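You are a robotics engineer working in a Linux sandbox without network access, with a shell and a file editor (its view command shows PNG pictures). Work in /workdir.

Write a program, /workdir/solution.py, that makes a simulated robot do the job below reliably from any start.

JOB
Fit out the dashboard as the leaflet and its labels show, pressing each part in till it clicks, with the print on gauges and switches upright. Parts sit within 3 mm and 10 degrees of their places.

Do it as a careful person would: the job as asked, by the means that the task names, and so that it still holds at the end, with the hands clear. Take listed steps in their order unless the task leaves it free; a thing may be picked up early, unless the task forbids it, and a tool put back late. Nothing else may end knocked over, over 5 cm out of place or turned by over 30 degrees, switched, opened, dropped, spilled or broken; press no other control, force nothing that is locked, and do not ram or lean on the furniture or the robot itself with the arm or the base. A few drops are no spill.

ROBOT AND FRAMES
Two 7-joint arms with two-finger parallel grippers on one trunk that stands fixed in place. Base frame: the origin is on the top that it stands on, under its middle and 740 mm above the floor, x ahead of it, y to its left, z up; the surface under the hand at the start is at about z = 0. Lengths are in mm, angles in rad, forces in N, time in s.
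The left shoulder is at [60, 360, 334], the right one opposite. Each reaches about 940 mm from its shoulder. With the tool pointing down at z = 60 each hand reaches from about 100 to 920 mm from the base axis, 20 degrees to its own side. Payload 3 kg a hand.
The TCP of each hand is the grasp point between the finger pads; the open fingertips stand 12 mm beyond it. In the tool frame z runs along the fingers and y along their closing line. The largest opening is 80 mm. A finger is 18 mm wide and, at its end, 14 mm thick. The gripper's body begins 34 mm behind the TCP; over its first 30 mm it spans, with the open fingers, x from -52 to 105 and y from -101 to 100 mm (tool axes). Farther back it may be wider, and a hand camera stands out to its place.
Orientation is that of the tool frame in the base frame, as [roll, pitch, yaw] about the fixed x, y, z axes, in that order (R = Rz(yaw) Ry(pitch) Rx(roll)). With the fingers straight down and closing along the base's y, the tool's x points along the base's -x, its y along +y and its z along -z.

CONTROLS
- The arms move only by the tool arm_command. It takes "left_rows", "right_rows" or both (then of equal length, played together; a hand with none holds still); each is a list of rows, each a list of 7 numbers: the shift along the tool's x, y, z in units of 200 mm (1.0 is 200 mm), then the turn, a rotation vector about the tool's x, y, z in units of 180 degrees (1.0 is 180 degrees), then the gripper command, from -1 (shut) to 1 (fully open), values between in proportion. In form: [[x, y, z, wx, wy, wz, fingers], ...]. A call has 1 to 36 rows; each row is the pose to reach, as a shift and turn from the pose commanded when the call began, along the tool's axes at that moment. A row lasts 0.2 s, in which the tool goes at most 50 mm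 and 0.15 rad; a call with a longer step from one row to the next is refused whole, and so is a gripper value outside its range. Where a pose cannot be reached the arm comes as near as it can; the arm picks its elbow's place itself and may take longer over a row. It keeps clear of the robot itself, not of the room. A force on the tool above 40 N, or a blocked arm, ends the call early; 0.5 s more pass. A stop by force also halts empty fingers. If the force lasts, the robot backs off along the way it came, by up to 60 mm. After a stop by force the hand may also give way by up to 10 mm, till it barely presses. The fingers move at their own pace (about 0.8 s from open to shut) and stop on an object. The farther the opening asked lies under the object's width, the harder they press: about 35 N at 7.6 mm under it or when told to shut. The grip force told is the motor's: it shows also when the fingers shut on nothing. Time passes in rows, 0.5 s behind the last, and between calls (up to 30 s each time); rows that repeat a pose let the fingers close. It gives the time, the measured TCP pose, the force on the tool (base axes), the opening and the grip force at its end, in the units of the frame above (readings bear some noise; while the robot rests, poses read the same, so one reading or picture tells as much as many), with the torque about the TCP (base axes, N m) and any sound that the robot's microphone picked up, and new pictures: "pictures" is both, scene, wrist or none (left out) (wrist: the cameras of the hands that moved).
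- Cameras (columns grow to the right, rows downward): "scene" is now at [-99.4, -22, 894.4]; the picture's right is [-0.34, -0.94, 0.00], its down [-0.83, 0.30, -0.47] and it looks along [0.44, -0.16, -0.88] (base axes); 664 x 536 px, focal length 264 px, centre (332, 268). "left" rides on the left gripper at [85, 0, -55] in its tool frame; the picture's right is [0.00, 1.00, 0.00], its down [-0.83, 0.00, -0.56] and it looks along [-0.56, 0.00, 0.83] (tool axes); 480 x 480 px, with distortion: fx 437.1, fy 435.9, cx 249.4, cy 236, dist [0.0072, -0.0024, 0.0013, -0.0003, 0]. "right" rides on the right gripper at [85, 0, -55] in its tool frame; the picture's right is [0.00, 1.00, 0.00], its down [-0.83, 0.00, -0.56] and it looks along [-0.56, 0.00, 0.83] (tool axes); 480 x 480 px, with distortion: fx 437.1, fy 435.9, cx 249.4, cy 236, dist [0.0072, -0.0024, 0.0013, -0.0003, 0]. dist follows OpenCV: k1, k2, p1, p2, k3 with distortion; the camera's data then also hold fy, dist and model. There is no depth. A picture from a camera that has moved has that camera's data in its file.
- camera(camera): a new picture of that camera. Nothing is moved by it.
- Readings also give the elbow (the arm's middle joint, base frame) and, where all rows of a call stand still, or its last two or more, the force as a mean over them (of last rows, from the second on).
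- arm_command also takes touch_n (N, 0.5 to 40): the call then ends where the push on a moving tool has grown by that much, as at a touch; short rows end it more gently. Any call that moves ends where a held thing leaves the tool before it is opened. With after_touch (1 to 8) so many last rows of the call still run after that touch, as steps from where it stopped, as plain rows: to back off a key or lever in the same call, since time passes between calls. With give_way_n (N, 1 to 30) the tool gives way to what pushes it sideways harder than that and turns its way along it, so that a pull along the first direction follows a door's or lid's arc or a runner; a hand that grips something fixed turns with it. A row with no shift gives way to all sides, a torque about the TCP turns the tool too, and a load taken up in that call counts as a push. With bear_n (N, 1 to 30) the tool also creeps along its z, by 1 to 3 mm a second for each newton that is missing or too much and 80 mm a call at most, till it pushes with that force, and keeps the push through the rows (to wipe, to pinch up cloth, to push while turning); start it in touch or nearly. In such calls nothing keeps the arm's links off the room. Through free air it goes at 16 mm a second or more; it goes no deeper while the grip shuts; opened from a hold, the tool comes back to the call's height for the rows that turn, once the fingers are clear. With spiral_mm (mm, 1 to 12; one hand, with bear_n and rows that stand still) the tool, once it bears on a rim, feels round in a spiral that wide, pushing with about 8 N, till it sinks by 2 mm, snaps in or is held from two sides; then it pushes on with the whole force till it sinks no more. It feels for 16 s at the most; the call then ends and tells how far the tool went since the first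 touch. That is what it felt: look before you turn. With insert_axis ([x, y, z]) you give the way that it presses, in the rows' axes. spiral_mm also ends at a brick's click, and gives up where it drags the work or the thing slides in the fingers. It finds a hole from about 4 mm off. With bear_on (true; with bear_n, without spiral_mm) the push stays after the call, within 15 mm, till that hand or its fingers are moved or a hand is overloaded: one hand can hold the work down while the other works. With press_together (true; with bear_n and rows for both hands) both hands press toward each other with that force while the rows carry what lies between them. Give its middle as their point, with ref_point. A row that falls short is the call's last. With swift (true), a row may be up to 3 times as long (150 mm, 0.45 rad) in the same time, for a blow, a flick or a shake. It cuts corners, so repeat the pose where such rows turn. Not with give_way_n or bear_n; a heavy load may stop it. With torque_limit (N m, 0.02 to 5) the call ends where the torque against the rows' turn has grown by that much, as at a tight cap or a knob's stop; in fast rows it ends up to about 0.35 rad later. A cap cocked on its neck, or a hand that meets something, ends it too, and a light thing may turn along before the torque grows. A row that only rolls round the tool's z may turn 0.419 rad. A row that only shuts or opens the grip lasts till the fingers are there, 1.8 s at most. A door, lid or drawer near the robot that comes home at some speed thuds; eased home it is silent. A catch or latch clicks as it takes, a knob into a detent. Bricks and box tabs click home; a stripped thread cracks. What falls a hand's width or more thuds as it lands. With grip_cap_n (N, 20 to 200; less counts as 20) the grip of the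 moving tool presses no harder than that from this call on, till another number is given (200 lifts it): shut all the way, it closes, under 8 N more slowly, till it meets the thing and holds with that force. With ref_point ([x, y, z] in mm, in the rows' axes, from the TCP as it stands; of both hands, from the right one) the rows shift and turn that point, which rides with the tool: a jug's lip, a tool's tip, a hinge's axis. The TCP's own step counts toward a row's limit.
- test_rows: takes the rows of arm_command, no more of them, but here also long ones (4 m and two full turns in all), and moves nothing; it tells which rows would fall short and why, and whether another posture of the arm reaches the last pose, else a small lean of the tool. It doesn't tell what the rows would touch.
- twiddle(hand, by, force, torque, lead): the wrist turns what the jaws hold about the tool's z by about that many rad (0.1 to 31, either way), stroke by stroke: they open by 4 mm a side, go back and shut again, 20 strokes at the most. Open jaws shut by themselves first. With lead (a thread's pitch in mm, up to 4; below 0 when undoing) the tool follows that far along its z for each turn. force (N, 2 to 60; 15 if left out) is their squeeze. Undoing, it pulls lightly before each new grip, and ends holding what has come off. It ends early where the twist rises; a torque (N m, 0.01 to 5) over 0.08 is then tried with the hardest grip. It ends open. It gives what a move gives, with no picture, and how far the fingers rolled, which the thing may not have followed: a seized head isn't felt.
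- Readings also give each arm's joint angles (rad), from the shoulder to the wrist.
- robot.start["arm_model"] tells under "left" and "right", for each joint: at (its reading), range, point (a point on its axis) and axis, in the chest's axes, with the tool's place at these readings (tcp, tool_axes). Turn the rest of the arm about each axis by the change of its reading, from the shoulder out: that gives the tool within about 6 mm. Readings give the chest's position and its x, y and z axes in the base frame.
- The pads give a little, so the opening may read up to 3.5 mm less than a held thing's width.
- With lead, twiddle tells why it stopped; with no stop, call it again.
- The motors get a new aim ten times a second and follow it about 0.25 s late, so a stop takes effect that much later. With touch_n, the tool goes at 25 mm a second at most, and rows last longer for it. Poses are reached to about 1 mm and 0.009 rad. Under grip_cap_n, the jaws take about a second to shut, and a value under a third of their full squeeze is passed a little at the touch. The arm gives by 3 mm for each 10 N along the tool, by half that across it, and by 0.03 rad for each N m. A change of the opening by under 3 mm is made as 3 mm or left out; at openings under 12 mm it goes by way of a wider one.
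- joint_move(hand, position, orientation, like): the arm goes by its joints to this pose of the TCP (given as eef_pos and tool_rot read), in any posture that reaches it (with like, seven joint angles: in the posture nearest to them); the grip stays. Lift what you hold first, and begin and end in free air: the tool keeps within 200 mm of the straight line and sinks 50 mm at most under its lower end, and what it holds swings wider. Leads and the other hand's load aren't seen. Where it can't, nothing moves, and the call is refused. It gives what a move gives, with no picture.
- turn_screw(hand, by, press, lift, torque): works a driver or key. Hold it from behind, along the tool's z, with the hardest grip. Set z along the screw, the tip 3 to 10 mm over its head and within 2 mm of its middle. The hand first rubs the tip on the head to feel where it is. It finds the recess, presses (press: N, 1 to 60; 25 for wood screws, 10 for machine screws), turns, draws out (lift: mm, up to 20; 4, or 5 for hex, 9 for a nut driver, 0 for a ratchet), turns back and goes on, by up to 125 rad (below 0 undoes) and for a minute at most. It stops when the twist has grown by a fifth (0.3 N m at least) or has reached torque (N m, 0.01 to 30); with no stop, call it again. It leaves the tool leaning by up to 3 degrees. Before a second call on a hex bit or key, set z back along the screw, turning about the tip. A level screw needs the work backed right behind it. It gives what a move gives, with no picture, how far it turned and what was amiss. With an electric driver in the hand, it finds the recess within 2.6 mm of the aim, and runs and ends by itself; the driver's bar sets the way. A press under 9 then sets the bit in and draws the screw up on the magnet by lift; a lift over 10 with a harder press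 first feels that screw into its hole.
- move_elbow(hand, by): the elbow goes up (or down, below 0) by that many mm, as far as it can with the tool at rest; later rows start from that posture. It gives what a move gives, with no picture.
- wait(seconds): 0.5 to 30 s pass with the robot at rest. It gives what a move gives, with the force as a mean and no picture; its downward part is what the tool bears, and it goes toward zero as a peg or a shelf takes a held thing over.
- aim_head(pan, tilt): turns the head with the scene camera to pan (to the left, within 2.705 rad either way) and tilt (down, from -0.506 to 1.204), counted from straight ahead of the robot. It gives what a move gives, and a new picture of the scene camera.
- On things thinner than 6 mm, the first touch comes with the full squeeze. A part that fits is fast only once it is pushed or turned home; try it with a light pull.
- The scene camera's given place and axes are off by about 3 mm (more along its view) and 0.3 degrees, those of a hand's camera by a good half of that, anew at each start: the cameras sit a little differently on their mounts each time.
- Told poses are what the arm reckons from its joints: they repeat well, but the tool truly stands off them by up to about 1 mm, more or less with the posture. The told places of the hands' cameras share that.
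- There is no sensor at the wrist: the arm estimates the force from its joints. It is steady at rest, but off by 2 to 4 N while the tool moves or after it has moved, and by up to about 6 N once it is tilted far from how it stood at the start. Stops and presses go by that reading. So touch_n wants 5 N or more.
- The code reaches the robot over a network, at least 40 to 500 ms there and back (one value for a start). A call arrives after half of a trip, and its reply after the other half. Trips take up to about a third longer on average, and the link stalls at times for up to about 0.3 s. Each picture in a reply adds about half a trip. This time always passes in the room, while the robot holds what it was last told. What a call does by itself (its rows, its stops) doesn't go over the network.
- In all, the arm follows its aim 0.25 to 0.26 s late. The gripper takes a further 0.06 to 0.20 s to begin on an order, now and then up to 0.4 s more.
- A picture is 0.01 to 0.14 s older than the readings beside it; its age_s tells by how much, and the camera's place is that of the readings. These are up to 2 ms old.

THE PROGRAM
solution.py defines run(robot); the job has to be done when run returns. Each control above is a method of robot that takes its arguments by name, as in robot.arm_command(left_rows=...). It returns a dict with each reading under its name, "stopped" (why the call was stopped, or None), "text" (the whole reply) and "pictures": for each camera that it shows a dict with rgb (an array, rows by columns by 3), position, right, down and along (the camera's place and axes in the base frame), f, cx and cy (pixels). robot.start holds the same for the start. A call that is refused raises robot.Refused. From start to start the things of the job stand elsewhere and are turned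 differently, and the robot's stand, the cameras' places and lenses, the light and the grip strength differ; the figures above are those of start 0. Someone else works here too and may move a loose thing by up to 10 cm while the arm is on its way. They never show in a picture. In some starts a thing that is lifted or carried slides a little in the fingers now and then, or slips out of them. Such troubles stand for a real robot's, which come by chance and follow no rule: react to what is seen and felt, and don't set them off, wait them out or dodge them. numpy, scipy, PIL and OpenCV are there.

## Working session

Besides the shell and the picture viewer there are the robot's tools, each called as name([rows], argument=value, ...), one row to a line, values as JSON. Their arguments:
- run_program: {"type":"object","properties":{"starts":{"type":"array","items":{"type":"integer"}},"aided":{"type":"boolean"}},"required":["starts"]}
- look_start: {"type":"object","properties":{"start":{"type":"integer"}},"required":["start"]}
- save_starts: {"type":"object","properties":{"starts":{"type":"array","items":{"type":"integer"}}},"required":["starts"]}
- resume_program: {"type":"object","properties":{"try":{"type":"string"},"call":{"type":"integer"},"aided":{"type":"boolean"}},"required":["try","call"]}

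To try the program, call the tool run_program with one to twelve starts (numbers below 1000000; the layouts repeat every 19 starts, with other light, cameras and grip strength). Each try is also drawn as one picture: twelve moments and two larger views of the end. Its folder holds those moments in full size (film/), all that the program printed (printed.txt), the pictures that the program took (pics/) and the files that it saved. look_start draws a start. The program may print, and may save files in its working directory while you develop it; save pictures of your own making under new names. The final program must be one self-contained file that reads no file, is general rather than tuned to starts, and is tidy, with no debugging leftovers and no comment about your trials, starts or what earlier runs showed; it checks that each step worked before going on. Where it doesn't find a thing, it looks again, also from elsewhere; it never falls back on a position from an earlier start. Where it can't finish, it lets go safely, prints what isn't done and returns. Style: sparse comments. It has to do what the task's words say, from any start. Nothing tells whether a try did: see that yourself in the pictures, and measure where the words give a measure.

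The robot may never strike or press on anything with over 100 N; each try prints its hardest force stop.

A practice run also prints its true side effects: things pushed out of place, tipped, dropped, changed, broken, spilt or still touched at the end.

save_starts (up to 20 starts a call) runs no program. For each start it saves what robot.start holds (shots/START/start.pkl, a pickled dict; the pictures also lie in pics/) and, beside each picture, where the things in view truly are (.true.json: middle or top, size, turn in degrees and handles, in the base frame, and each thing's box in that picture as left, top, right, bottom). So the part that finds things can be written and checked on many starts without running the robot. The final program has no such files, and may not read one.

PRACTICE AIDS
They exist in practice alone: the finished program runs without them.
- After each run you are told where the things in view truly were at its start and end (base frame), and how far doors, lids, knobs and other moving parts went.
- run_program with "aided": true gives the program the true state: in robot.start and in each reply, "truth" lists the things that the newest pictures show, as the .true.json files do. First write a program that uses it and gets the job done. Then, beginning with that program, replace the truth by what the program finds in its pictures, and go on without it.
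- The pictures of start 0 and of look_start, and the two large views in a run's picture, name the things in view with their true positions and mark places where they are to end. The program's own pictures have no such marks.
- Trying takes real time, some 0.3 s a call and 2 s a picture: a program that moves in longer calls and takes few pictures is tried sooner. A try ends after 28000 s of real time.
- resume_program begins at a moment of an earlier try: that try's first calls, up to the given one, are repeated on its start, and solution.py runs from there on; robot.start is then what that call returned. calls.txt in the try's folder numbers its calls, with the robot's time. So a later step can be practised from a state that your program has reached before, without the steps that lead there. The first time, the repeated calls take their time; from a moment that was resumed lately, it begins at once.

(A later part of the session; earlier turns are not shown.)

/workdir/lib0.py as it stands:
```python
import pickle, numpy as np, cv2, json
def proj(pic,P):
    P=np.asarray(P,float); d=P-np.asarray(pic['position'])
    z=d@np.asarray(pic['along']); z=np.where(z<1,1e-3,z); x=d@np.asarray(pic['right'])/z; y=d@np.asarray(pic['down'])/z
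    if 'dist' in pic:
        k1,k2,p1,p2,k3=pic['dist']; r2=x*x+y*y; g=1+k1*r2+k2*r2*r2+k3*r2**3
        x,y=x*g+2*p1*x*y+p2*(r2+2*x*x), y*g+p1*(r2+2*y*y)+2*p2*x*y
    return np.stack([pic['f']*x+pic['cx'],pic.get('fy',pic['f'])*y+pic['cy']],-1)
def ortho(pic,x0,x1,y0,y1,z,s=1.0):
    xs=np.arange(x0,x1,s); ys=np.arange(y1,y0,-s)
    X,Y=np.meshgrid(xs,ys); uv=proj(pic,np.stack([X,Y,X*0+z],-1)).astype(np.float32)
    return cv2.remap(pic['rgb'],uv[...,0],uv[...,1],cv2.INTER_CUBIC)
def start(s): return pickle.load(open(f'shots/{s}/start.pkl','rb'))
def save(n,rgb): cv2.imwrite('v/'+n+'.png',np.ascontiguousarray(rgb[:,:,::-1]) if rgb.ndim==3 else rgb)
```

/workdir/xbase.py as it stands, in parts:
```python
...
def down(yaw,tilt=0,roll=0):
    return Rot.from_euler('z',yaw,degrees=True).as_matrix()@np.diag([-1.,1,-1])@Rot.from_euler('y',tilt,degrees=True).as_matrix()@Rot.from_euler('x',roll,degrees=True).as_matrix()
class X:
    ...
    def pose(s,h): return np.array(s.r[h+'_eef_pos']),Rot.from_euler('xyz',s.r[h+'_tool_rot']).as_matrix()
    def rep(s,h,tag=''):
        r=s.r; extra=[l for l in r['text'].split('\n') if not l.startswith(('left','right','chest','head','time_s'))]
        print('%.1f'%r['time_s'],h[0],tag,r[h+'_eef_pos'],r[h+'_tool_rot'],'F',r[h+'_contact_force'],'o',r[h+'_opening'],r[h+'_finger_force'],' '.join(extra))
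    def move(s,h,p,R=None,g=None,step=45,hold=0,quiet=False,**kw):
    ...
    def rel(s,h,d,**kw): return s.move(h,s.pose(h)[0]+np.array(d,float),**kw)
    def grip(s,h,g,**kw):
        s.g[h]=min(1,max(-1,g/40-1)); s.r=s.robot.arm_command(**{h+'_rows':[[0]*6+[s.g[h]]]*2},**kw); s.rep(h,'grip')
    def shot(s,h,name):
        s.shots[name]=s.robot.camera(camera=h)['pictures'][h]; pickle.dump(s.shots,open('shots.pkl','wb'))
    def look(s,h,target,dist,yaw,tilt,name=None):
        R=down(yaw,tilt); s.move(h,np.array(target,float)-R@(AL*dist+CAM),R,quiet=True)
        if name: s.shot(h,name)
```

run_program(starts=[0], aided=true)

```text
start 0: the program ran to its end; ended at 101 s after 62 calls; force stops 0; side effects: none; picture: runs/006_start0/film.png
truly, at the start (base frame, mm): fuel gauge middle [213.0, 57.0, 20.0], turned -62.0 degrees; volt gauge middle [365.0, -52.0, 20.0], turned -32.0 degrees; trim gauge middle [263.0, -12.0, 20.0], turned -48.0 degrees; rocker switch middle [310.0, -129.0, 18.0], turned -73.0 degrees; blade fuse middle [506.0, -614.0, 19.0], turned -12.0 degrees; rocker switch middle [245.0, -168.0, 18.0], turned -16.0 degrees; blade fuse middle [612.0, -636.0, 19.0], turned -12.0 degrees; rocker switch middle [236.0, -99.0, 18.0], turned -39.0 degrees; blade fuse middle [436.0, -599.0, 19.0], turned -12.0 degrees; rocker switch middle [155.0, -176.0, 18.0], turned -22.0 degrees; blade fuse middle [577.0, -629.0, 19.0], turned -12.0 degrees; rocker switch middle [166.0, -28.0, 18.0], turned -20.0 degrees; blade fuse middle [471.0, -607.0, 19.0], turned -12.0 degrees; rocker switch middle [71.0, -131.0, 18.0], turned -20.0 degrees; blade fuse middle [541.0, -621.0, 19.0], turned -12.0 degrees; fuse cover middle [638.0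, -516.0, 13.0], turned -40.0 degrees
truly, at the end (base frame, mm): fuel gauge middle [213.0, 57.0, 20.0], turned -62.0 degrees; volt gauge middle [365.0, -52.0, 20.0], turned -32.0 degrees; trim gauge middle [263.0, -12.0, 20.0], turned -48.0 degrees; rocker switch middle [166.0, -28.0, 18.0], turned -20.0 degrees; rocker switch middle [71.0, -131.0, 18.0], turned -20.0 degrees; fuse cover middle [638.0, -516.0, 13.0], turned -40.0 degrees; power outlet middle [683.0, -383.0, 22.0], turned -47.0 degrees; stop button middle [846.0, -392.0, 22.0], turned -58.0 degrees; fuse stand middle [524.0, -618.0, 8.0], turned -12.0 degrees; bedding compound tin middle [233.0, 431.0, 60.0], turned -33.0 degrees; panel leaflet middle [678.0, -106.0, 133.0], turned -49.0 degrees
38.1 r [ 519.1 -552.5  103.5] [518.1, -551.8, 103.9] [-3.142, 0.438, 1.365] F [-0.4, 1.2, 0.9] o 80.0 0.1 
46.9 r [ 374.5 -585.9  103.5] [373.4, -586.2, 104.1] [3.138, 0.436, 2.928] F [-0.1, 0.1, 0.3] o 80.0 0.1 
55.5 r [ 660.6 -510.    98.6] [661.1, -509.6, 99.3] [-3.14, 0.44, -3.14] F [-0.7, -0.2, -0.6] o 80.0 0.1 
60.5 r [ 621.4 -393.9  126.2] [621.1, -393.6, 126.3] [3.141, 0.262, -2.966] F [-1.5, 0.3, 0.6] o 80.0 0.1 
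65.9 r [ 783.1 -392.   103.5] [784.5, -392.5, 104.4] [-3.138, 0.44, 3.138] F [-0.5, 0.8, 0.1] o 80.0 0.1 
72.9 r [ 660.9 -563.5   98.5] [660.3, -565.4, 99.3] [3.142, 0.435, 2.791] F [0.6, 0.2, 0.1] o 80.0 0.0 
82.5 r [213.  -23.  113.7] [213.1, -22.7, 114.2] [-3.142, 0.436, -1.571] F [-0.3, -1.0, 2.1] o 80.0 0.2 
90.8 r [190.4 -95.1 108.6] [191.4, -95.1, 229.2] [3.137, 0.433, -1.225] F [0.4, 0.1, 1.2] o 80.0 0.1 
96.2 r [ 326.1 -181.6  119.7] [326.7, -181.6, 119.7] [3.141, 0.262, -1.274] F [-0.2, 0.4, 1.3] o 80.0 0.1
```

```bash
cd /workdir; python3 -c "
from lib0 import *
sh=pickle.load(open('runs/006_start0/shots.pkl','rb'))
def c(n,u=250,v=236): return cv2.resize(sh[n]['rgb'][v-90:v+90,u-90:u+90],None,fx=2,fy=2,interpolation=cv2.INTER_CUBIC)
save('a',np.vstack([np.hstack([c(n) for n in N]) for N in (['fuse','fuse_end','cap','outlet'],['stop','coverend','gauge','switch2'])]))
"
```

```text
(no output)
```

View /workdir/v/a.png

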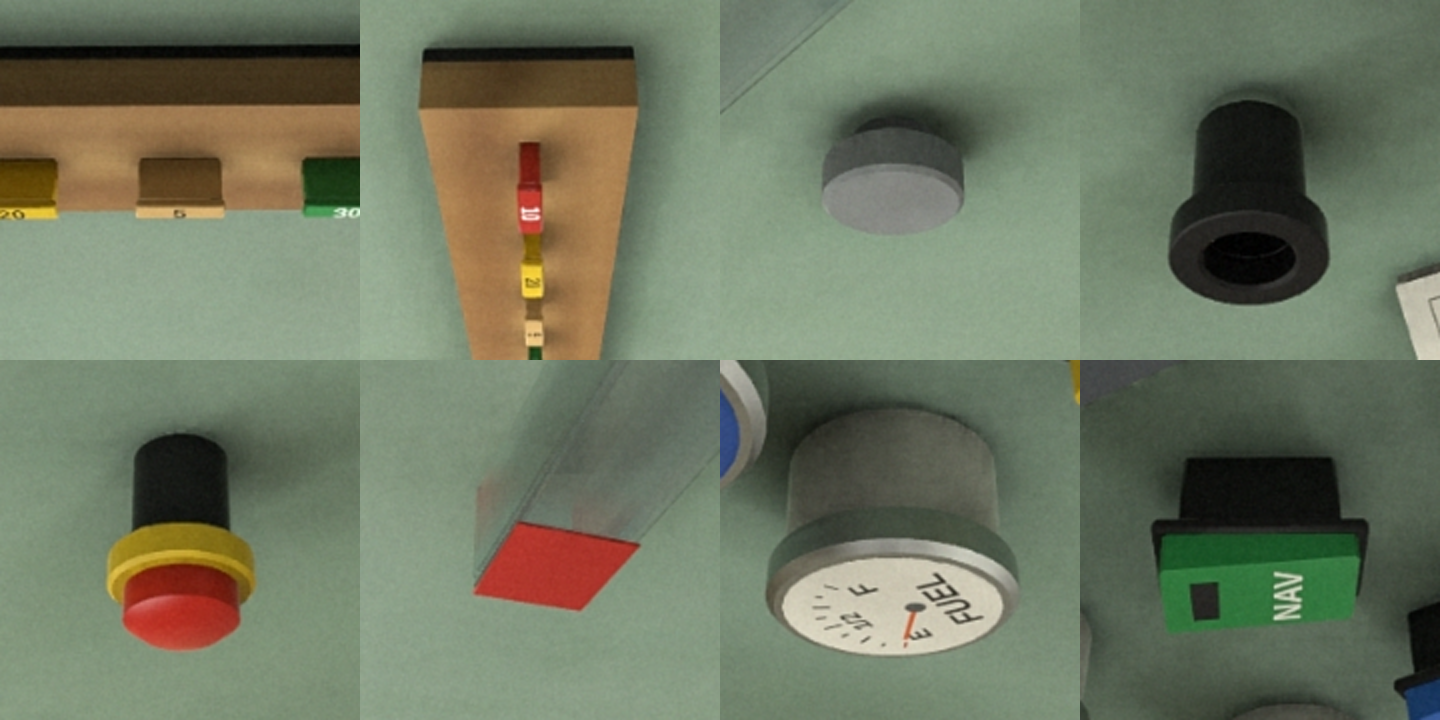

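```bash
cd /workdir; cat > m1.py <<'E'
from lib0 import *
sh=pickle.load(open('runs/006_start0/shots.pkl','rb'))
def portho(pic,c,yaw,z,s=0.25,W=320,H=240):
    u,v=np.meshgrid(np.arange(-W/2,W/2,s),np.arange(H/2,-H/2,-s)); a=np.radians(yaw)
    P=np.stack([c[0]+u*np.cos(a)-v*np.sin(a),c[1]+u*np.sin(a)+v*np.cos(a),u*0+z],-1)
    uv=proj(pic,P).astype(np.float32); return cv2.remap(pic['rgb'],uv[...,0],uv[...,1],cv2.INTER_CUBIC)
if __name__=='__main__':
  for z in range(30,62,3):
    a=portho(sh['panel9'],(455,-315),-45,z,1)[70:190,60:260].astype(np.float32).mean(2); b=portho(sh['panel10'],(455,-315),-45,z,1)[70:190,60:260].astype(np.float32).mean(2)
    print(z,np.round(cv2.phaseCorrelate(a,b)[0],2))
E
python3 m1.py
```

```text
30 [ 3.52 13.62]
33 [ 2.97 10.9 ]
36 [2.28 8.43]
39 [1.68 5.73]
42 [1.02 3.03]
45 [0.17 0.64]
48 [-0.24 -2.1 ]
51 [-1.2  -4.69]
54 [-1.55 -7.15]
57 [-2.55 -9.79]
60 [ -3.07 -12.33]
```

```bash
cd /workdir; python3 -c "
from m1 import *
a=portho(sh['panel0'],(455,-315),-45,46,0.25)
a=(255*(a/255.)**0.7).astype(np.uint8)
for k in range(-150,151,10):
    x=int((k+160)*4); cv2.line(a,(x,0),(x,14 if k%50 else 30),(255,255,0)); 
for k in range(-110,111,10):
    y=int((120-k)*4); cv2.line(a,(0,y),(14 if k%50 else 30,y),(255,255,0)); 
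save('a',a)"
```

```text
(no output)
```

View /workdir/v/a.png

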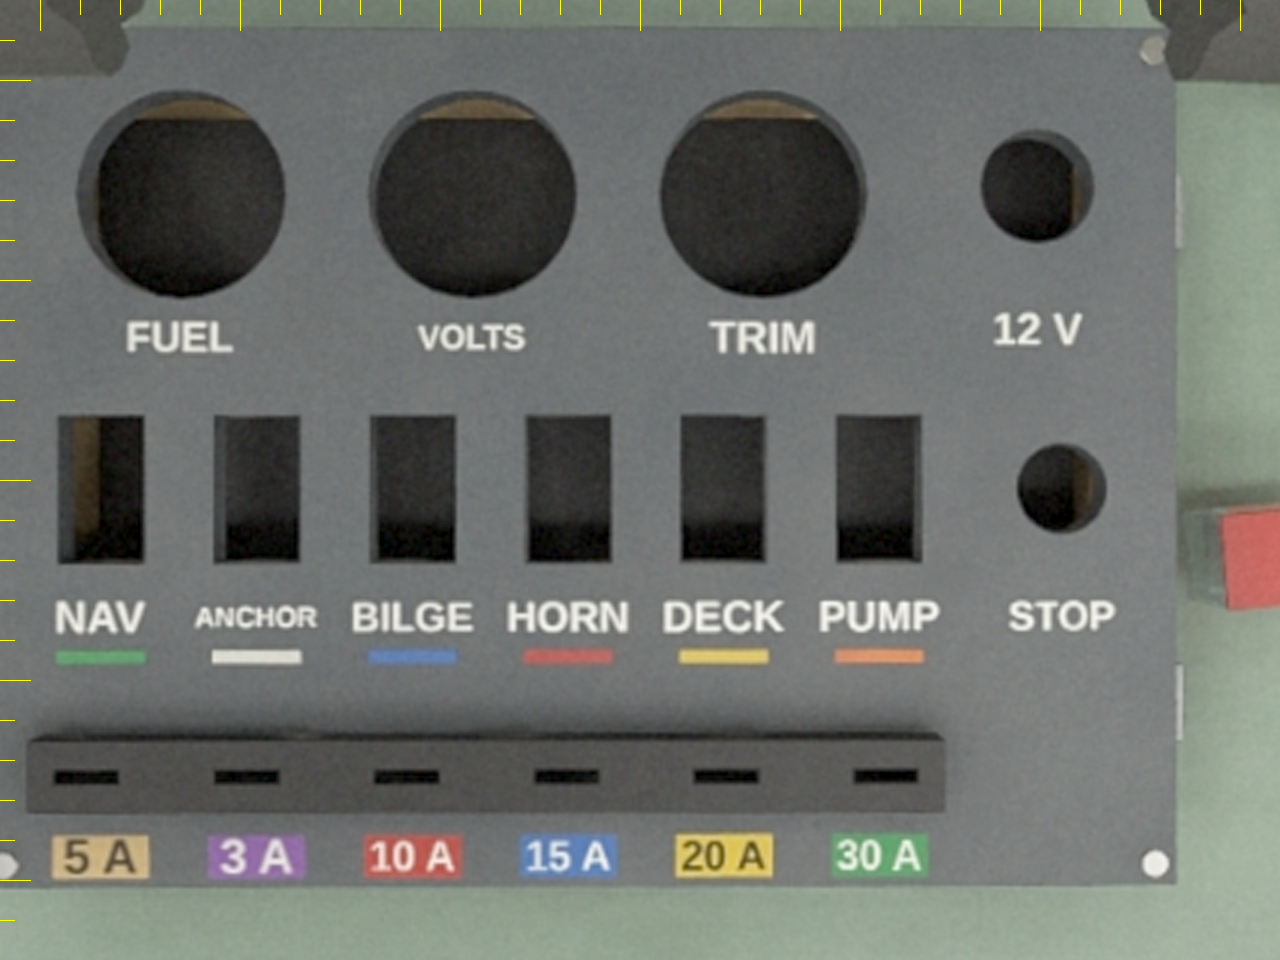

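```bash
cd /workdir; cat > m2.py <<'E'
from lib0 import *
from scipy.spatial.transform import Rotation as Rot
from scipy.optimize import least_squares
def rect(u,v,w,h,z,step=2.0,trim=1.0):
    P=[];N=[]
    for n,t,a,b in (((1,0),(0,1),w,h),((-1,0),(0,1),w,h),((0,1),(1,0),h,w),((0,-1),(1,0),h,w)):
        for s in np.linspace(-1,1,max(2,int((round(b0(b))-2*trim)/step)+1)):
            s=s*(b/2-trim)
            P.append([u+n[0]*a/2+t[0]*s,v+n[1]*a/2+t[1]*s,z]); N.append([*n,0])
    return np.array(P),np.array(N,float)
b0=lambda b:b
def rectn(u,v,w,h,z,nw,nh,trim=1.2):
    P=[];N=[]
    for n,t,a,b,k in (((1,0),(0,1),w,h,nh),((-1,0),(0,1),w,h,nh),((0,1),(1,0),h,w,nw),((0,-1),(1,0),h,w,nw)):
        s=np.linspace(-1,1,k)*(b/2-trim) if k>1 else np.zeros(k)
        P.append(np.stack([u+n[0]*a/2+t[0]*s,v+n[1]*a/2+t[1]*s,z+0*s],1)); N.append(np.tile([*n,0.],(k,1)))
    return np.vstack(P),np.vstack(N)
def circ(u,v,r,z,n=40):
    a=np.arange(n)*2*np.pi/n; N=np.stack([np.cos(a),np.sin(a),0*a],1); return N*r+[u,v,z],N
G=dict(W=300,H=215,gu=-99.5,gp=73,gv=65.5,gr=26,ou=115,ov=67.6,orad=14.2,su=121,sv=-8,sr=11.2,wu=-119.5,wp=39,wv=-8.2,ww=21.6,wh=37,bv=-50.3,bw=22.5,bh=3.3,bz=0.2,bu=-119.5,lv=-100,lw=24.5,lh=10.7,fu=-119.5,fv=-78,fz=9,fw=15.6,fh=3,ku=-22,kw=222,kh=18,kv=-78)
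def model(g):
    L=[(rectn(0,0,g['W'],g['H'],0,30,20,8),0)]
    for k in range(3): L.append((circ(g['gu']+k*g['gp'],g['gv'],g['gr'],0),1))
    L.append((circ(g['ou'],g['ov'],g['orad'],0,24),1)); L.append((circ(g['su'],g['sv'],g['sr'],0,24),1))
    for k in range(6):
        u=k*g['wp']
        L.append((rectn(g['wu']+u,g['wv'],g['ww'],g['wh'],0,6,10),1))
        L.append((rectn(g['bu']+u,g['bv'],g['bw'],g['bh'],g['bz'],6,1),0))
        L.append((rectn(g['bu']+u,g['lv'],g['lw'],g['lh'],g['bz'],6,3),0))
        L.append((rectn(g['fu']+u,g['fv'],g['fw'],g['fh'],g['fz'],6,1),1))
    L.append((rectn(g['ku'],g['kv'],g['kw'],g['kh'],g['fz'],30,4),2))
    return np.vstack([l[0][0] for l in L]),np.vstack([l[0][1] for l in L]),np.concatenate([[l[1]]*len(l[0][0]) for l in L])
def adj(pic,m,e=None):
    R=np.stack([pic['right'],pic['down'],pic['along']],1); q=dict(pic); p=pic['position']+R@m[:3]; R=R@Rot.from_rotvec(m[3:]/1000).as_matrix()
    if e is not None: p=p+e[:3]; R=Rot.from_rotvec(e[3:]/1000).as_matrix()@R
    q.update(position=p,right=R[:,0],down=R[:,1],along=R[:,2]); return q
def search(pic,P,N,T,rng):
    p=proj(pic,P); t=proj(pic,P+T*0.5)-p; t/=np.linalg.norm(t,axis=1)[:,None]; n=np.stack([t[:,1],-t[:,0]],1)
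    n*=np.sign(((proj(pic,P+N*0.5)-p)*n).sum(1))[:,None]
    s=np.arange(-rng-1,rng+1.01,0.25); im=cv2.GaussianBlur(pic['rgb'].astype(np.float32),(0,0),0.6)
    prof=0
    for o in (-1,0,1):
        q=(p[:,None]+n[:,None]*s[None,:,None]+o*t[:,None]).astype(np.float32); prof=prof+cv2.remap(im,q[...,0],q[...,1],cv2.INTER_CUBIC)/3
    g=np.linalg.norm(prof[:,4:]-prof[:,:-4],axis=2); s=s[2:-2]; k=g.argmax(1); i=np.arange(len(k)); kk=k.clip(1,len(s)-2)
    a,b,c=g[i,kk-1],g[i,kk],g[i,kk+1]; d=s[kk]+0.25*0.5*(a-c)/np.minimum(a-2*b+c,-1e-6)
    ok=(k==kk)&(b>8)&(p>4).all(1)&(p<475).all(1)&~((p[:,1]>352)&((p[:,0]<95)|(p[:,0]>405)))
    return p+n*d[:,None],n,ok
if __name__=='__main__':
  sh=pickle.load(open('runs/006_start0/shots.pkl','rb')); pics=[sh['panel%d'%k] for k in range(11)]
  names=list(G); x=np.r_[455+(-15.4+6)*.7071,-315+(15.4+6)*.7071,46,-45,np.zeros(6),np.zeros(2),[G[k] for k in names],np.zeros(66)]; ng=len(names)
  def world(x):
    P,N,K=model(dict(zip(names,x[12:12+ng]))); R=Rot.from_euler('z',x[3],degrees=True).as_matrix(); return P@R.T+x[:3],N@R.T,K
  def cam(x,i):
    q=adj(pics[i],x[4:10],x[12+ng+6*i:][:6]); return q
  for rng in (4,3,2,1.5,1.5):
    P,N,K=world(x); obs=[]
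    for i in range(11):
        c=cam(x,i); q,n,ok=search(c,P,N,np.cross(N,[0,0,1]),rng); f=((c['position']-P)*N).sum(1)
        ok&=(K==0)|((K==1)&(f>0))|((K==2)&(f<0)); obs.append((q[ok],n[ok],ok))
    def res(x):
        P,N,K=world(x); return np.concatenate([((proj(cam(x,i),P[ok])-q)*n).sum(1)/0.3 for i,(q,n,ok) in enumerate(obs)]+[x[4:7]/2,x[7:10]/3,x[10:12],x[12+ng:]*np.tile([10,10,10,3,3,3],11)])
    r=least_squares(res,x,loss='soft_l1',max_nfev=8); x=r.x; print(rng,np.median(abs(r.fun))*0.3,len(r.fun))
  print(np.round(x[:10],2)); print({k:round(float(v),2) for k,v in zip(names,x[12:])}); print(np.round(x[12+ng:].reshape(-1,6),2))
  pickle.dump(x,open('ba.pkl','wb'))
E
time python3 m2.py
```

```text
4 0.14002618327096103 3897
3 0.11223922845412922 3938
2 0.09264036637881017 3939
1.5 0.09032237501581757 3944
1.5 0.08939367733000211 3951
[ 4.4912e+02 -3.0059e+02  4.5450e+01 -4.5150e+01  3.4000e-01 -1.9000e-01
 -1.0000e+00 -2.3900e+00 -2.6400e+00  3.3400e+00]
{'W': 300.22, 'H': 216.2, 'gu': -99.99, 'gp': 73.06, 'gv': 66.06, 'gr': 26.12, 'ou': 115.15, 'ov': 67.95, 'orad': 14.17, 'su': 121.2, 'sv': -8.08, 'sr': 11.25, 'wu': -120.04, 'wp': 39.04, 'wv': -8.02, 'ww': 21.62, 'wh': 37.33, 'bv': -50.1, 'bw': 22.13, 'bh': 3.1, 'bz': 0.48, 'bu': -120.05, 'lv': -100.12, 'lw': 24.17, 'lh': 10.61, 'fu': -120.03, 'fv': -78.12, 'fz': 9.03, 'fw': 15.93, 'fh': 3.38, 'ku': -22.48, 'kw': 224.2, 'kh': 18.12, 'kv': -78.06}
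[[-0.08 -0.08  0.05 -1.64  0.17 -0.12]
 [ 0.03  0.05 -0.13  0.27 -1.2  -0.93]
 [-0.07 -0.04 -0.19 -1.08 -0.04  0.5 ]
 [-0.06  0.05  0.04 -3.61 -0.09  0.09]
 [ 0.1   0.15  0.43 -0.07 -0.11 -0.12]
 [ 0.08 -0.04  0.49 -0.11 -0.25 -0.44]
 [-0.12  0.11  0.11 -0.15  0.27 -0.22]
 [-0.04  0.07 -0.04  0.06  0.03  0.11]
 [ 0.07 -0.04  0.02  0.05 -0.24 -0.26]
 [ 0.05 -0.28 -0.18 -0.77 -0.62  1.45]
 [ 0.02 -0.04 -0.11 -0.01 -2.61  1.12]]
real	0m10.917s
user	0m14.311s
sys	0m0.137s
```

```bash
cd /workdir; cat > m3.py <<'E'
from m2 import *
x=pickle.load(open('ba.pkl','rb')); M=x[4:10]
sh=pickle.load(open('runs/006_start0/shots.pkl','rb')); gr=pickle.load(open('runs/005_start0/shots.pkl','rb'))
def fitc(pic,c,circles,init):
    # circles: list of (r name,z name,mode) mode: all / near
    pic=adj(pic,M); names=list(init); x=np.r_[c,[init[k] for k in names]]
    def mod(x):
        g=dict(zip(names,x[2:])); L=[circ(x[0],x[1],g.get(r,r),g.get(z,z),60) for r,z,m in circles]
        return np.vstack([l[0] for l in L]),np.vstack([l[1] for l in L]),np.repeat([m for r,z,m in circles],60)
    for rng in (4,3,2,1.5,1.5):
        P,N,K=mod(x); q,n,ok=search(pic,P,N,np.cross(N,[0,0,1]),rng); d=pic['position']-P; d[:,2]=0; f=(d*N).sum(1)/np.linalg.norm(d,axis=1)
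        ok&=(K=='all')|((K=='near')&(f>0.1))|((K=='far')&(f<0))|((K=='front')&(f>0.6))
        x0=x.copy(); r=least_squares(lambda x:np.r_[((proj(pic,mod(x)[0][ok])-q[ok])*n[ok]).sum(1)/0.3,(x-x0)*0.3],x,loss='soft_l1'); x=r.x
    print(np.round(x[:2],1),{k:round(float(v),2) for k,v in zip(names,x[2:])},round(np.median(abs(r.fun))*.3,2))
    P=mod(x)[0]; p=proj(pic,P); c=p.mean(0).astype(int); im=cv2.resize((255*(pic['rgb'][c[1]-75:c[1]+75,c[0]-75:c[0]+75]/255)**0.6).astype(np.uint8),None,fx=2.5,fy=2.5,interpolation=cv2.INTER_CUBIC)
    for a in p[ok]: cv2.circle(im,tuple(((a-c+75+0.5)*2.5).astype(int)),1,(255,0,255),-1)
    return im
ims=[fitc(sh['gauge'],(213,57),[('rf',40,'all'),('rb','zb1','front'),('rb','zb0','near'),('r',0,'near'),('rb','zb1','far')],dict(rf=25,rb=29,zb1=37.5,zb0=28,r=25.5)),
fitc(sh['outlet'],(683,-383),[('rf',44,'all'),('ri',44,'all'),('rb','zb0','near'),('r',0,'near')],dict(rf=18,ri=10.5,rb=18,zb0=34,r=13.8)),
fitc(sh['stop'],(846,-392),[('rb','zb0','near'),('rb','zb1','front'),('r',0,'near'),('rr','zr0','near')],dict(rb=15,zb0=26,zb1=32,r=11,rr=12,zr0=34)),
fitc(sh['cap'],(732,-510),[('rf',18,'all'),('rb','zb0','near'),('r',0,'front')],dict(rf=14.5,rb=15.5,zb0=8,r=10))]
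save('a',np.hstack(ims))
E
python3 m3.py
```

```text
[215.6  57.4] {'rf': 25.2, 'rb': 29.21, 'zb1': 37.74, 'zb0': 30.03, 'r': 24.55} 0.18
[ 683.  -385.4] {'rf': 17.97, 'ri': 10.25, 'rb': 17.77, 'zb0': 36.03, 'r': 11.26} 0.24
[ 847.5 -393.4] {'rb': 15.41, 'zb0': 25.95, 'zb1': 32.21, 'r': 10.63, 'rr': 11.97, 'zr0': 33.39} 0.12
[ 730.6 -511.4] {'rf': 16.04, 'rb': 15.76, 'zb0': 9.03, 'r': 7.74} 0.17
```

View /workdir/v/a.png

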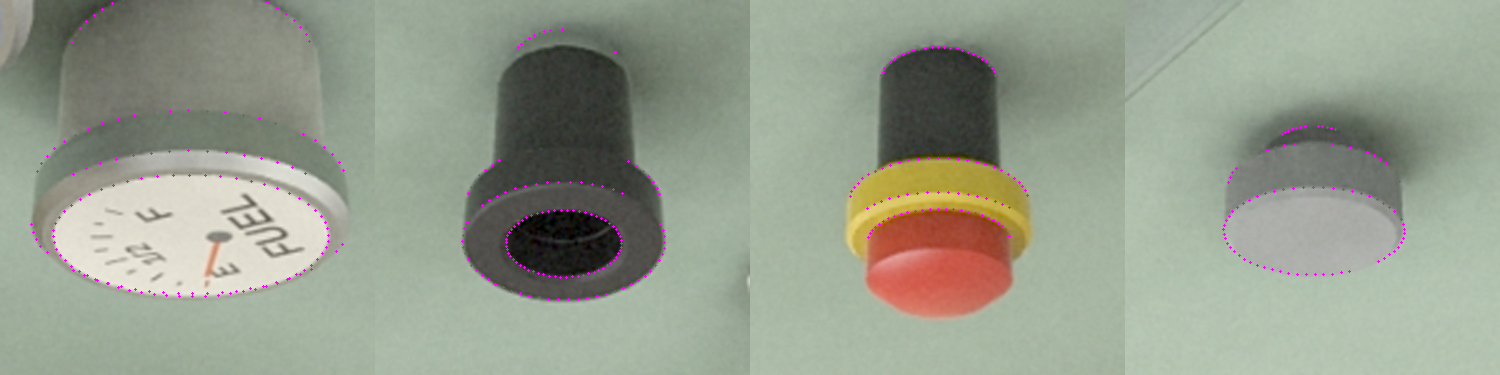

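```bash
cd /workdir; python3 - <<'E'
s=open('xbase.py').read()
s=s.replace("'chest','head','time_s'))]","'chest','head','time_s','stops so far'))]").replace("' '.join(extra))","' '.join(extra).replace('(right hand)','').split('; the commanded')[0])")
open('xbase.py','w').write(s)
E
cat > e.py <<'E'
def run(robot):
    x=X(robot); h='right'
    x.move('left',[400,300,400],down(0),quiet=True)
    x.move(h,[430,-400,250],down(45),quiet=True)
    a=np.radians(-45.15)
    def W(u,v,z): return np.array([449.1+u*np.cos(a)-v*np.sin(a),-300.6+u*np.sin(a)+v*np.cos(a),45.6+z])
    def still(n=2,**kw):
        x.r=robot.arm_command(right_rows=[[0]*6+[x.g[h]]]*n,**kw); x.rep(h,str(kw))
    def job(name,p,yaw,zg,op,uv,z0,yawp,ztop):
        print('==',name)
        x.move(h,[p[0],p[1],160],down(yaw),g=op,quiet=True)
        x.move(h,[p[0],p[1],zg+25],down(yaw),quiet=True); x.move(h,[p[0],p[1],zg],down(yaw),step=10,quiet=True)
        x.grip(h,0); x.shot(h,name+'_grip')
        x.rel(h,[0,0,30],step=10,quiet=True); x.move(h,[p[0],p[1],160],quiet=True)
        t=W(*uv,z0); R=down(yawp)
        x.move(h,[t[0],t[1],160],R,quiet=True); x.move(h,t+[0,0,20],R,quiet=True); x.shot(h,name+'_over'); x.move(h,t+[0,0,3],R,step=10)
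        still(bear_n=12,spiral_mm=4); x.shot(h,name+'_in')
        return t
    def press(uv,ztop,name):
        t=W(*uv,ztop+12); x.move(h,t+[0,0,25],quiet=True); x.grip(h,0); x.shot(h,name+'_rel')
        x.move(h,t+[0,0,3],step=10)
        for f in (10,20,30): still(5,bear_n=f)
        x.rel(h,[0,0,60],quiet=True); x.shot(h,name+'_done')
    job('gauge',[213,57],28,38,76,(-100,66),38,45,10)
    x.grip(h,70); x.rel(h,[0,0,20]); press((-100,66),18,'gauge')
    job('switch',[310,-129],17,36,45,(-120,-8),36,45,10)
    x.grip(h,34); x.rel(h,[0,0,20]); press((-120,-8),20,'switch')
    job('fuse',[506.4,-614],-12,30.5,25,(-120,-78),9+20.5,-45.15,10)
    x.grip(h,20); x.rel(h,[0,0,20]); press((-120,-78),9+19,'fuse')
    job('outlet',[683,-383],20,44,60,(115,68),44,45,10)
    x.grip(h,50); x.rel(h,[0,0,20]); press((115,68),15,'outlet')
    job('stop',[846,-392],20,36,60,(121,-8),36,45,10)
    x.grip(h,45); x.rel(h,[0,0,20]); press((121,-8),25,'stop')
    job('cap',[732,-510],20,17,60,(115,68),17+8,45,10)
    x.grip(h,45); x.rel(h,[0,0,20]); press((115,68),8+18,'cap')
    job('cover',[638,-516],-40,24,50,(-22.5,-78),24+9,-45.15,10)
    x.grip(h,40); x.rel(h,[0,0,20]); press((-22.5,-78),35,'cover')
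    x.look(h,W(0,0,0),330,45,20,'end')
E
cat xbase.py e.py > solution.py
```

```text
(no output)
```

run_program(starts=[0], aided=true)

```text
start 0: the program ran to its end; ended at 268 s after 172 calls; force stops 4, the hardest at 43 N; side effects: none; picture: runs/007_start0/film.png
truly, at the start (base frame, mm): fuel gauge middle [213.0, 57.0, 20.0], turned -62.0 degrees; volt gauge middle [365.0, -52.0, 20.0], turned -32.0 degrees; trim gauge middle [263.0, -12.0, 20.0], turned -48.0 degrees; rocker switch middle [310.0, -129.0, 18.0], turned -73.0 degrees; blade fuse middle [506.0, -614.0, 19.0], turned -12.0 degrees; rocker switch middle [245.0, -168.0, 18.0], turned -16.0 degrees; blade fuse middle [612.0, -636.0, 19.0], turned -12.0 degrees; rocker switch middle [236.0, -99.0, 18.0], turned -39.0 degrees; blade fuse middle [436.0, -599.0, 19.0], turned -12.0 degrees; rocker switch middle [155.0, -176.0, 18.0], turned -22.0 degrees; blade fuse middle [577.0, -629.0, 19.0], turned -12.0 degrees; rocker switch middle [166.0, -28.0, 18.0], turned -20.0 degrees; blade fuse middle [471.0, -607.0, 19.0], turned -12.0 degrees; rocker switch middle [71.0, -131.0, 18.0], turned -20.0 degrees; blade fuse middle [541.0, -621.0, 19.0], turned -12.0 degrees; fuse cover middle [638.0, -516.0, 13.0], turned -40.0 degrees
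truly, at the end (base frame, mm): fuel gauge middle [425.0, -183.0, 36.0], turned -45.0 degrees; volt gauge middle [365.0, -52.0, 20.0], turned -32.0 degrees; trim gauge middle [263.0, -12.0, 20.0], turned -48.0 degrees; rocker switch middle [359.0, -221.0, 42.0], turned -45.0 degrees; blade fuse middle [309.0, -271.0, 58.0], turned -45.0 degrees; rocker switch middle [166.0, -28.0, 18.0], turned -20.0 degrees; rocker switch middle [71.0, -131.0, 18.0], turned -20.0 degrees; fuse cover middle [378.0, -340.0, 59.0], turned -45.0 degrees; power outlet middle [578.0, -334.0, 33.0], turned -22.0 degrees; outlet cap middle [578.0, -334.0, 57.0], turned -50.0 degrees; stop button middle [529.0, -392.0, 42.0], turned -32.0 degrees; panel leaflet middle [678.0, -106.0, 133.0], turned -49.0 degrees; bedding compound tin middle [233.0, 431.0, 60.0], turned -33.0 degrees; fuse stand middle [524.0, -617.0, 8.0], turned -12.0 degrees
 heard: snap
190.2 r {'bear_n': 30} [529.3, -392.0, 77.7] [-3.14, 0.005, -2.353] F [-8.5, 3.9, 30.8] o 0.0 27.6 
== cap
198.7 r grip [731.8, -510.2, 16.4] [3.14, 0.0, -2.796] F [-0.4, 0.8, -0.2] o 29.4 34.1 
206.9 r [ 578.4 -334.2   73.6] [579.1, -334.9, 73.4] [3.14, 0.0, -2.355] F [-1.5, 0.4, 1.2] o 30.6 35.2 
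214.5 r {'bear_n': 12, 'spiral_mm': 4} [577.4, -336.5, 69.8] [-3.138, 0.012, -2.334] F [0.5, 1.1, 1.5] o 30.7 34.8 the right tool went since the first touch: [-1.7, -1.6, 0.5] stopped in row 2 : it sank and bears again, or is held from two sides
216.3 r grip [577.3, -336.5, 69.7] [-3.138, 0.012, -2.334] F [-0.4, 0.1, 0.1] o 44.7 0.1 
217.3 r [ 577.3 -336.5   89.7] [577.0, -336.5, 89.0] [-3.138, 0.012, -2.334] F [1.0, 1.4, -0.3] o 44.7 0.0 
220.1 r grip [579.1, -334.7, 109.0] [-3.138, 0.012, -2.335] F [0.4, 1.4, -1.6] o 0.0 25.4 
222.1 r [ 578.4 -334.2   86.6] [577.9, -333.6, 86.5] [-3.138, 0.012, -2.334] F [-0.4, -0.7, 0.5] o 0.0 25.7 
223.9 r {'bear_n': 10} [577.7, -333.6, 80.4] [-3.14, 0.01, -2.335] F [-3.3, 0.4, 8.8] o 0.0 25.8 heard: snap
225.7 r {'bear_n': 20} [577.7, -333.6, 80.4] [-3.14, 0.01, -2.335] F [-5.5, 1.1, 18.3] o 0.0 25.8 
227.4 r {'bear_n': 30} [577.9, -333.6, 80.4] [-3.14, 0.011, -2.339] F [-9.0, 2.2, 28.8] o 0.0 26.3 
== cover
236.6 r grip [638.2, -515.7, 24.4] [-3.138, 0.005, 2.44] F [0.7, 0.6, 1.4] o 25.0 34.6 
245.0 r [ 377.9 -339.7   81.6] [378.5, -339.7, 81.3] [-3.14, 0.0, 2.353] F [-1.4, 0.8, 1.3] o 25.0 34.8 
250.9 r {'bear_n': 12, 'spiral_mm': 4} [377.9, -338.2, 68.6] [3.14, 0.024, 2.36] F [0.8, 0.5, 1.5] o 25.0 35.3 the right tool went since the first touch: [-0.5, 1.8, -9.0] heard: snap stopped in row 2 : it sank and bears again, or is held from two sides
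252.8 r grip [377.9, -338.1, 68.5] [3.14, 0.024, 2.36] F [-0.2, 1.2, 1.0] o 39.9 0.1 
253.8 r [ 377.9 -338.1   88.5] [377.6, -338.2, 88.1] [3.14, 0.024, 2.36] F [-0.6, -0.2, -1.1] o 39.9 0.0 
256.6 r grip [378.2, -339.6, 118.0] [3.14, 0.024, 2.36] F [0.4, 2.3, -0.4] o 0.0 26.9 
258.4 r [ 377.9 -339.7   95.6] [378.2, -339.9, 95.8] [3.14, 0.024, 2.36] F [-1.5, -0.6, 1.9] o 0.0 27.5 
260.2 r {'bear_n': 10} [378.3, -339.7, 87.6] [3.14, 0.024, 2.36] F [-1.0, -0.8, 0.2] o 0.0 26.8 
261.3 r {'bear_n': 20} [378.2, -339.7, 85.5] [3.138, 0.023, 2.358] F [0.0, 0.5, 1.0] o 1.8 0.1 stopped in row 2 : the force on the tool passed its limit at 40 N (the readings are from after the stop)
263.1 r {'bear_n': 30} [378.3, -339.7, 85.0] [3.138, 0.019, 2.357] F [-5.3, 3.2, 27.5] o 0.0 0.0
```

```bash
cd /workdir; sed -n '1,/== cap/p' runs/007_start0/printed.txt | grep -v ' grip \[.*o \(0.0\|[0-9.]* 0\.[0-9]\) ' | sed 's/the right tool went since the first touch/went/; s/stopped in row//; s/(the readings are from after the stop)//; s/\[-\?3.1[0-9]*, [-0-9., ]*\]//' | cut -c1-220; python3 -c "
from lib0 import *
sh=pickle.load(open('runs/007_start0/shots.pkl','rb'))
N=['gauge','switch','fuse','outlet','stop','cap','cover']
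save('a',np.vstack([np.hstack([sh[n]['rgb'] for n in N]) for N in (['gauge_over','switch_over','fuse_over'],['cover_over','cap_over','end'])]))
"
```

```text
== gauge
12.9 r grip [213.0, 57.3, 37.8]  F [-0.2, 0.6, 1.4] o 57.2 35.1 
21.6 r [ 425.4 -183.2   86.6] [425.1, -182.8, 86.2]  F [0.2, 0.1, -0.2] o 57.2 35.0 
31.4 r {'bear_n': 12, 'spiral_mm': 4} [423.7, -184.1, 57.5]  F [-0.3, -0.2, 1.6] o 57.2 34.8 went: [-1.6, -1.1, 0.1]  2 : the force on the tool passed its limit at 40 N 
34.2 r [ 423.8 -184.1   77.5] [424.2, -184.1, 77.6]  F [-0.1, 0.0, 0.2] o 70.2 0.2 
38.9 r [ 425.4 -183.2   78.6] [425.3, -183.0, 78.1]  F [-0.8, -0.6, 0.3] o 0.0 27.6 
40.7 r {'bear_n': 10} [425.1, -182.8, 67.6]  F [-1.7, -1.5, 10.4] o 0.0 27.1 heard: snap
42.5 r {'bear_n': 20} [425.1, -182.7, 67.6]  F [-6.1, -3.1, 22.1] o 0.0 26.8 
44.3 r {'bear_n': 30} [425.1, -182.7, 67.6]  F [-7.7, -3.9, 28.3] o 0.0 27.9 
== switch
52.2 r grip [310.3, -129.1, 36.7]  F [-0.3, 0.4, 0.8] o 23.8 34.7 
60.2 r [ 358.8 -221.2   84.6] [359.3, -221.5, 85.2]  F [-0.5, 0.7, 0.2] o 23.8 34.8 
65.5 r {'bear_n': 12, 'spiral_mm': 4} [358.6, -221.3, 60.9]  F [-1.0, 1.5, 0.9] o 23.8 35.5 went: [-0.2, -0.5, -0.9] heard: snap  2 : it sank and bears again, or is held from two sides
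68.5 r [ 358.6 -221.3   80.9] [359.1, -221.5, 80.8]  F [0.8, 1.0, -1.0] o 33.8 0.0 
73.3 r [ 358.8 -221.2   80.6] [358.9, -220.8, 80.9]  F [-0.1, 0.3, 0.8] o 0.0 27.5 
75.1 r {'bear_n': 10} [358.9, -220.8, 71.4]  F [-0.1, 0.1, 1.1] o 0.0 26.9 
76.2 r {'bear_n': 20} [359.2, -220.8, 71.3]  F [0.1, 0.0, 0.4] o 0.0 0.0  2 : the force on the tool passed its limit at 42 N 
77.3 r {'bear_n': 30} [359.4, -220.6, 71.3]  F [-1.9, -0.2, 5.0] o 0.0 0.4  2 : the force on the tool passed its limit at 43 N 
== fuse
88.0 r grip [506.8, -613.8, 31.2]  F [1.4, -0.3, 1.8] o 4.2 34.8 
96.8 r [ 309.2 -270.5   78.1] [309.3, -270.1, 78.1]  F [0.1, 1.3, 2.4] o 4.2 34.4 
100.8 r {'bear_n': 12, 'spiral_mm': 4} [310.6, -270.6, 71.6]  F [-0.4, 2.4, 1.9] o 4.2 35.4 went: [0.7, -0.3, -5.4] heard: snap  2 : it sank and bears again, or is held from two sides
103.5 r [ 310.6 -270.6   91.5] [310.6, -270.8, 90.8]  F [-1.5, 1.1, -0.7] o 20.2 0.1 
107.7 r [ 309.2 -270.5   88.6] [309.9, -269.9, 88.4]  F [-0.1, 0.7, 0.7] o 0.0 27.0 
109.5 r {'bear_n': 10} [310.1, -270.4, 80.1]  F [-0.8, 0.0, 3.9] o 0.0 26.6 
111.3 r {'bear_n': 20} [310.1, -270.3, 79.6]  F [-0.9, 0.0, 18.0] o 0.0 26.5 
113.1 r {'bear_n': 30} [310.3, -270.3, 79.3]  F [-3.2, 1.0, 32.1] o 0.0 27.0 
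== outlet
122.9 r grip [683.2, -382.3, 43.5]  F [-0.8, -0.6, 0.6] o 35.0 35.0 
131.1 r [ 578.4 -334.2   92.6] [578.2, -334.4, 93.6]  F [-0.9, 1.3, 1.4] o 35.0 34.9 
139.3 r {'bear_n': 12, 'spiral_mm': 4} [577.7, -334.2, 60.1]  F [0.3, 1.3, -0.5] o 35.0 34.7 went: [-0.5, 0.2, 0.0]  2 : it sank and bears again, or is held from two sides
142.1 r [ 577.7 -334.3   80.1] [578.1, -334.1, 79.8]  F [0.1, -0.1, -0.9] o 50.1 0.1 
146.7 r [ 578.4 -334.2   75.6] [578.8, -333.5, 75.4]  F [0.0, -0.1, 1.2] o 0.0 24.1 
148.4 r {'bear_n': 10} [579.0, -333.5, 70.4]  F [-2.0, 1.5, 9.5] o 0.0 24.5 
150.3 r {'bear_n': 20} [579.0, -333.2, 69.2]  F [-4.1, 3.7, 19.9] o 0.0 24.4 heard: snap
152.1 r {'bear_n': 30} [579.4, -333.2, 69.2]  F [-6.7, 4.3, 28.1] o 0.0 24.3 
== stop
160.5 r grip [846.3, -391.9, 36.3]  F [-0.8, 0.4, 1.0] o 29.2 34.7 
169.2 r [ 528.8 -392.    84.6] [529.0, -392.0, 84.8]  F [0.3, 0.4, 1.1] o 29.2 35.0 
177.3 r {'bear_n': 12, 'spiral_mm': 4} [528.5, -392.6, 59.9]  F [-0.5, 0.2, 1.0] o 29.2 35.3 went: [-0.1, -0.2, 0.0]  2 : it sank and bears again, or is held from two sides
180.2 r [ 528.4 -392.6   79.9] [528.4, -392.8, 79.6]  F [-0.1, 0.5, -0.8] o 45.2 0.0 
184.7 r [ 528.8 -392.    85.6] [528.9, -391.9, 85.5]  F [0.0, 1.1, 1.4] o 0.0 27.5 
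186.5 r {'bear_n': 10} [529.2, -391.9, 79.0]  F [-0.5, 1.0, 5.5] o 0.0 27.6 
188.3 r {'bear_n': 20} [529.2, -392.0, 77.7]  F [-5.4, 2.4, 19.3] o 0.0 27.4 heard: snap
190.2 r {'bear_n': 30} [529.3, -392.0, 77.7]  F [-8.5, 3.9, 30.8] o 0.0 27.6 
== cap
```

View /workdir/v/a.png

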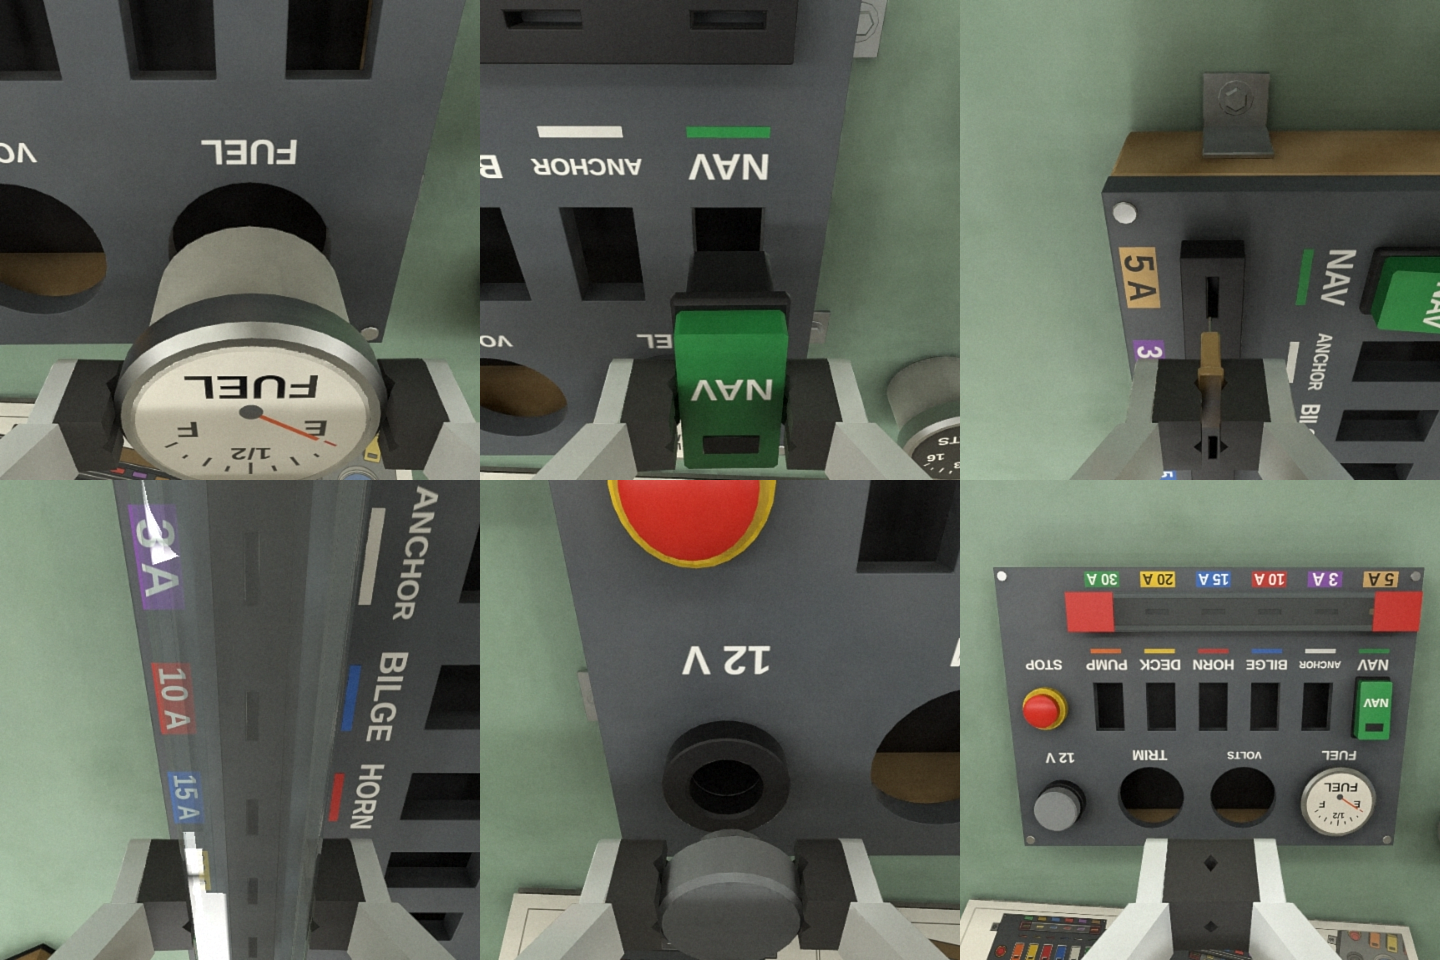

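```bash
cd /workdir; cat > e.py <<'E'
def run(robot):
    x=X(robot); h='right'
    def test(h,way,verbose=True):
        p0,R0=x.pose(h); rows=[[*(R0.T@(np.array(p,float)-p0)/200),*(Rot.from_matrix(R0.T@R).as_rotvec()/np.pi),0] for p,R in way]
        r=robot.test_rows(**{h+'_rows':rows}); print(h,[list(map(int,p)) for p,R in way],{k:v for k,v in r.items() if k not in('text','pictures')} if verbose else '',repr(r['text'])[:700])
    x.move('left',[400,300,400],down(0),quiet=True)
    x.move(h,[430,-400,250],down(45),quiet=True)
    test(h,[([400,-360,36],down(45))])
    test(h,[([400,-360,36],down(45)),([300,-360,36],down(45)),([200,-360,36],down(45))])
    test(h,[([900,-360,36],down(45))],False)
    x.move('left',[300,0,300],down(0),quiet=True)
    x.r=robot.joint_move(hand='right',position=[100,-760,400],orientation=[3.1416,0,1.57]); x.rep(h,'jm'); print(x.r['right_joint angles'])
    for yaw in (180,90,-90):
        test('left',[([203,-348,200],down(yaw*0.99)),([203,-348,36],down(yaw*0.99))],False)
    test('left',[([102,-247,200],down(-110)),([102,-247,36],down(-110))],False)
    try:
        x.r=robot.joint_move(hand='left',position=[100,-300,36],orientation=[3.1416,0,1.57]); x.rep(h,'jm')
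    except robot.Refused as e: print('refused',e)
    x.move('left',[400,300,400],down(0),quiet=True)
    x.move(h,[430,-560,250],down(45),quiet=True)
    x.grip(h,0)
    a=np.radians(-45.15)
    def W(u,v,z): return np.array([449.1+u*np.cos(a)-v*np.sin(a),-300.6+u*np.sin(a)+v*np.cos(a),45.6+z])
    for uv in ((-130,25),(0,25),(130,25),(130,-80)):
        x.move(h,W(*uv,40),down(45),quiet=True); x.move(h,W(*uv,15),step=10,quiet=True)
        x.r=robot.arm_command(right_rows=[[0]*6+[-1]]*5,bear_n=8); x.rep(h,str(uv)); x.rel(h,[0,0,40],quiet=True)
    print({k:v for k,v in x.r.items() if k!='text' and not k.startswith(('left','right','truth'))})
E
cat xbase.py e.py > solution.py
```

```text
(no output)
```

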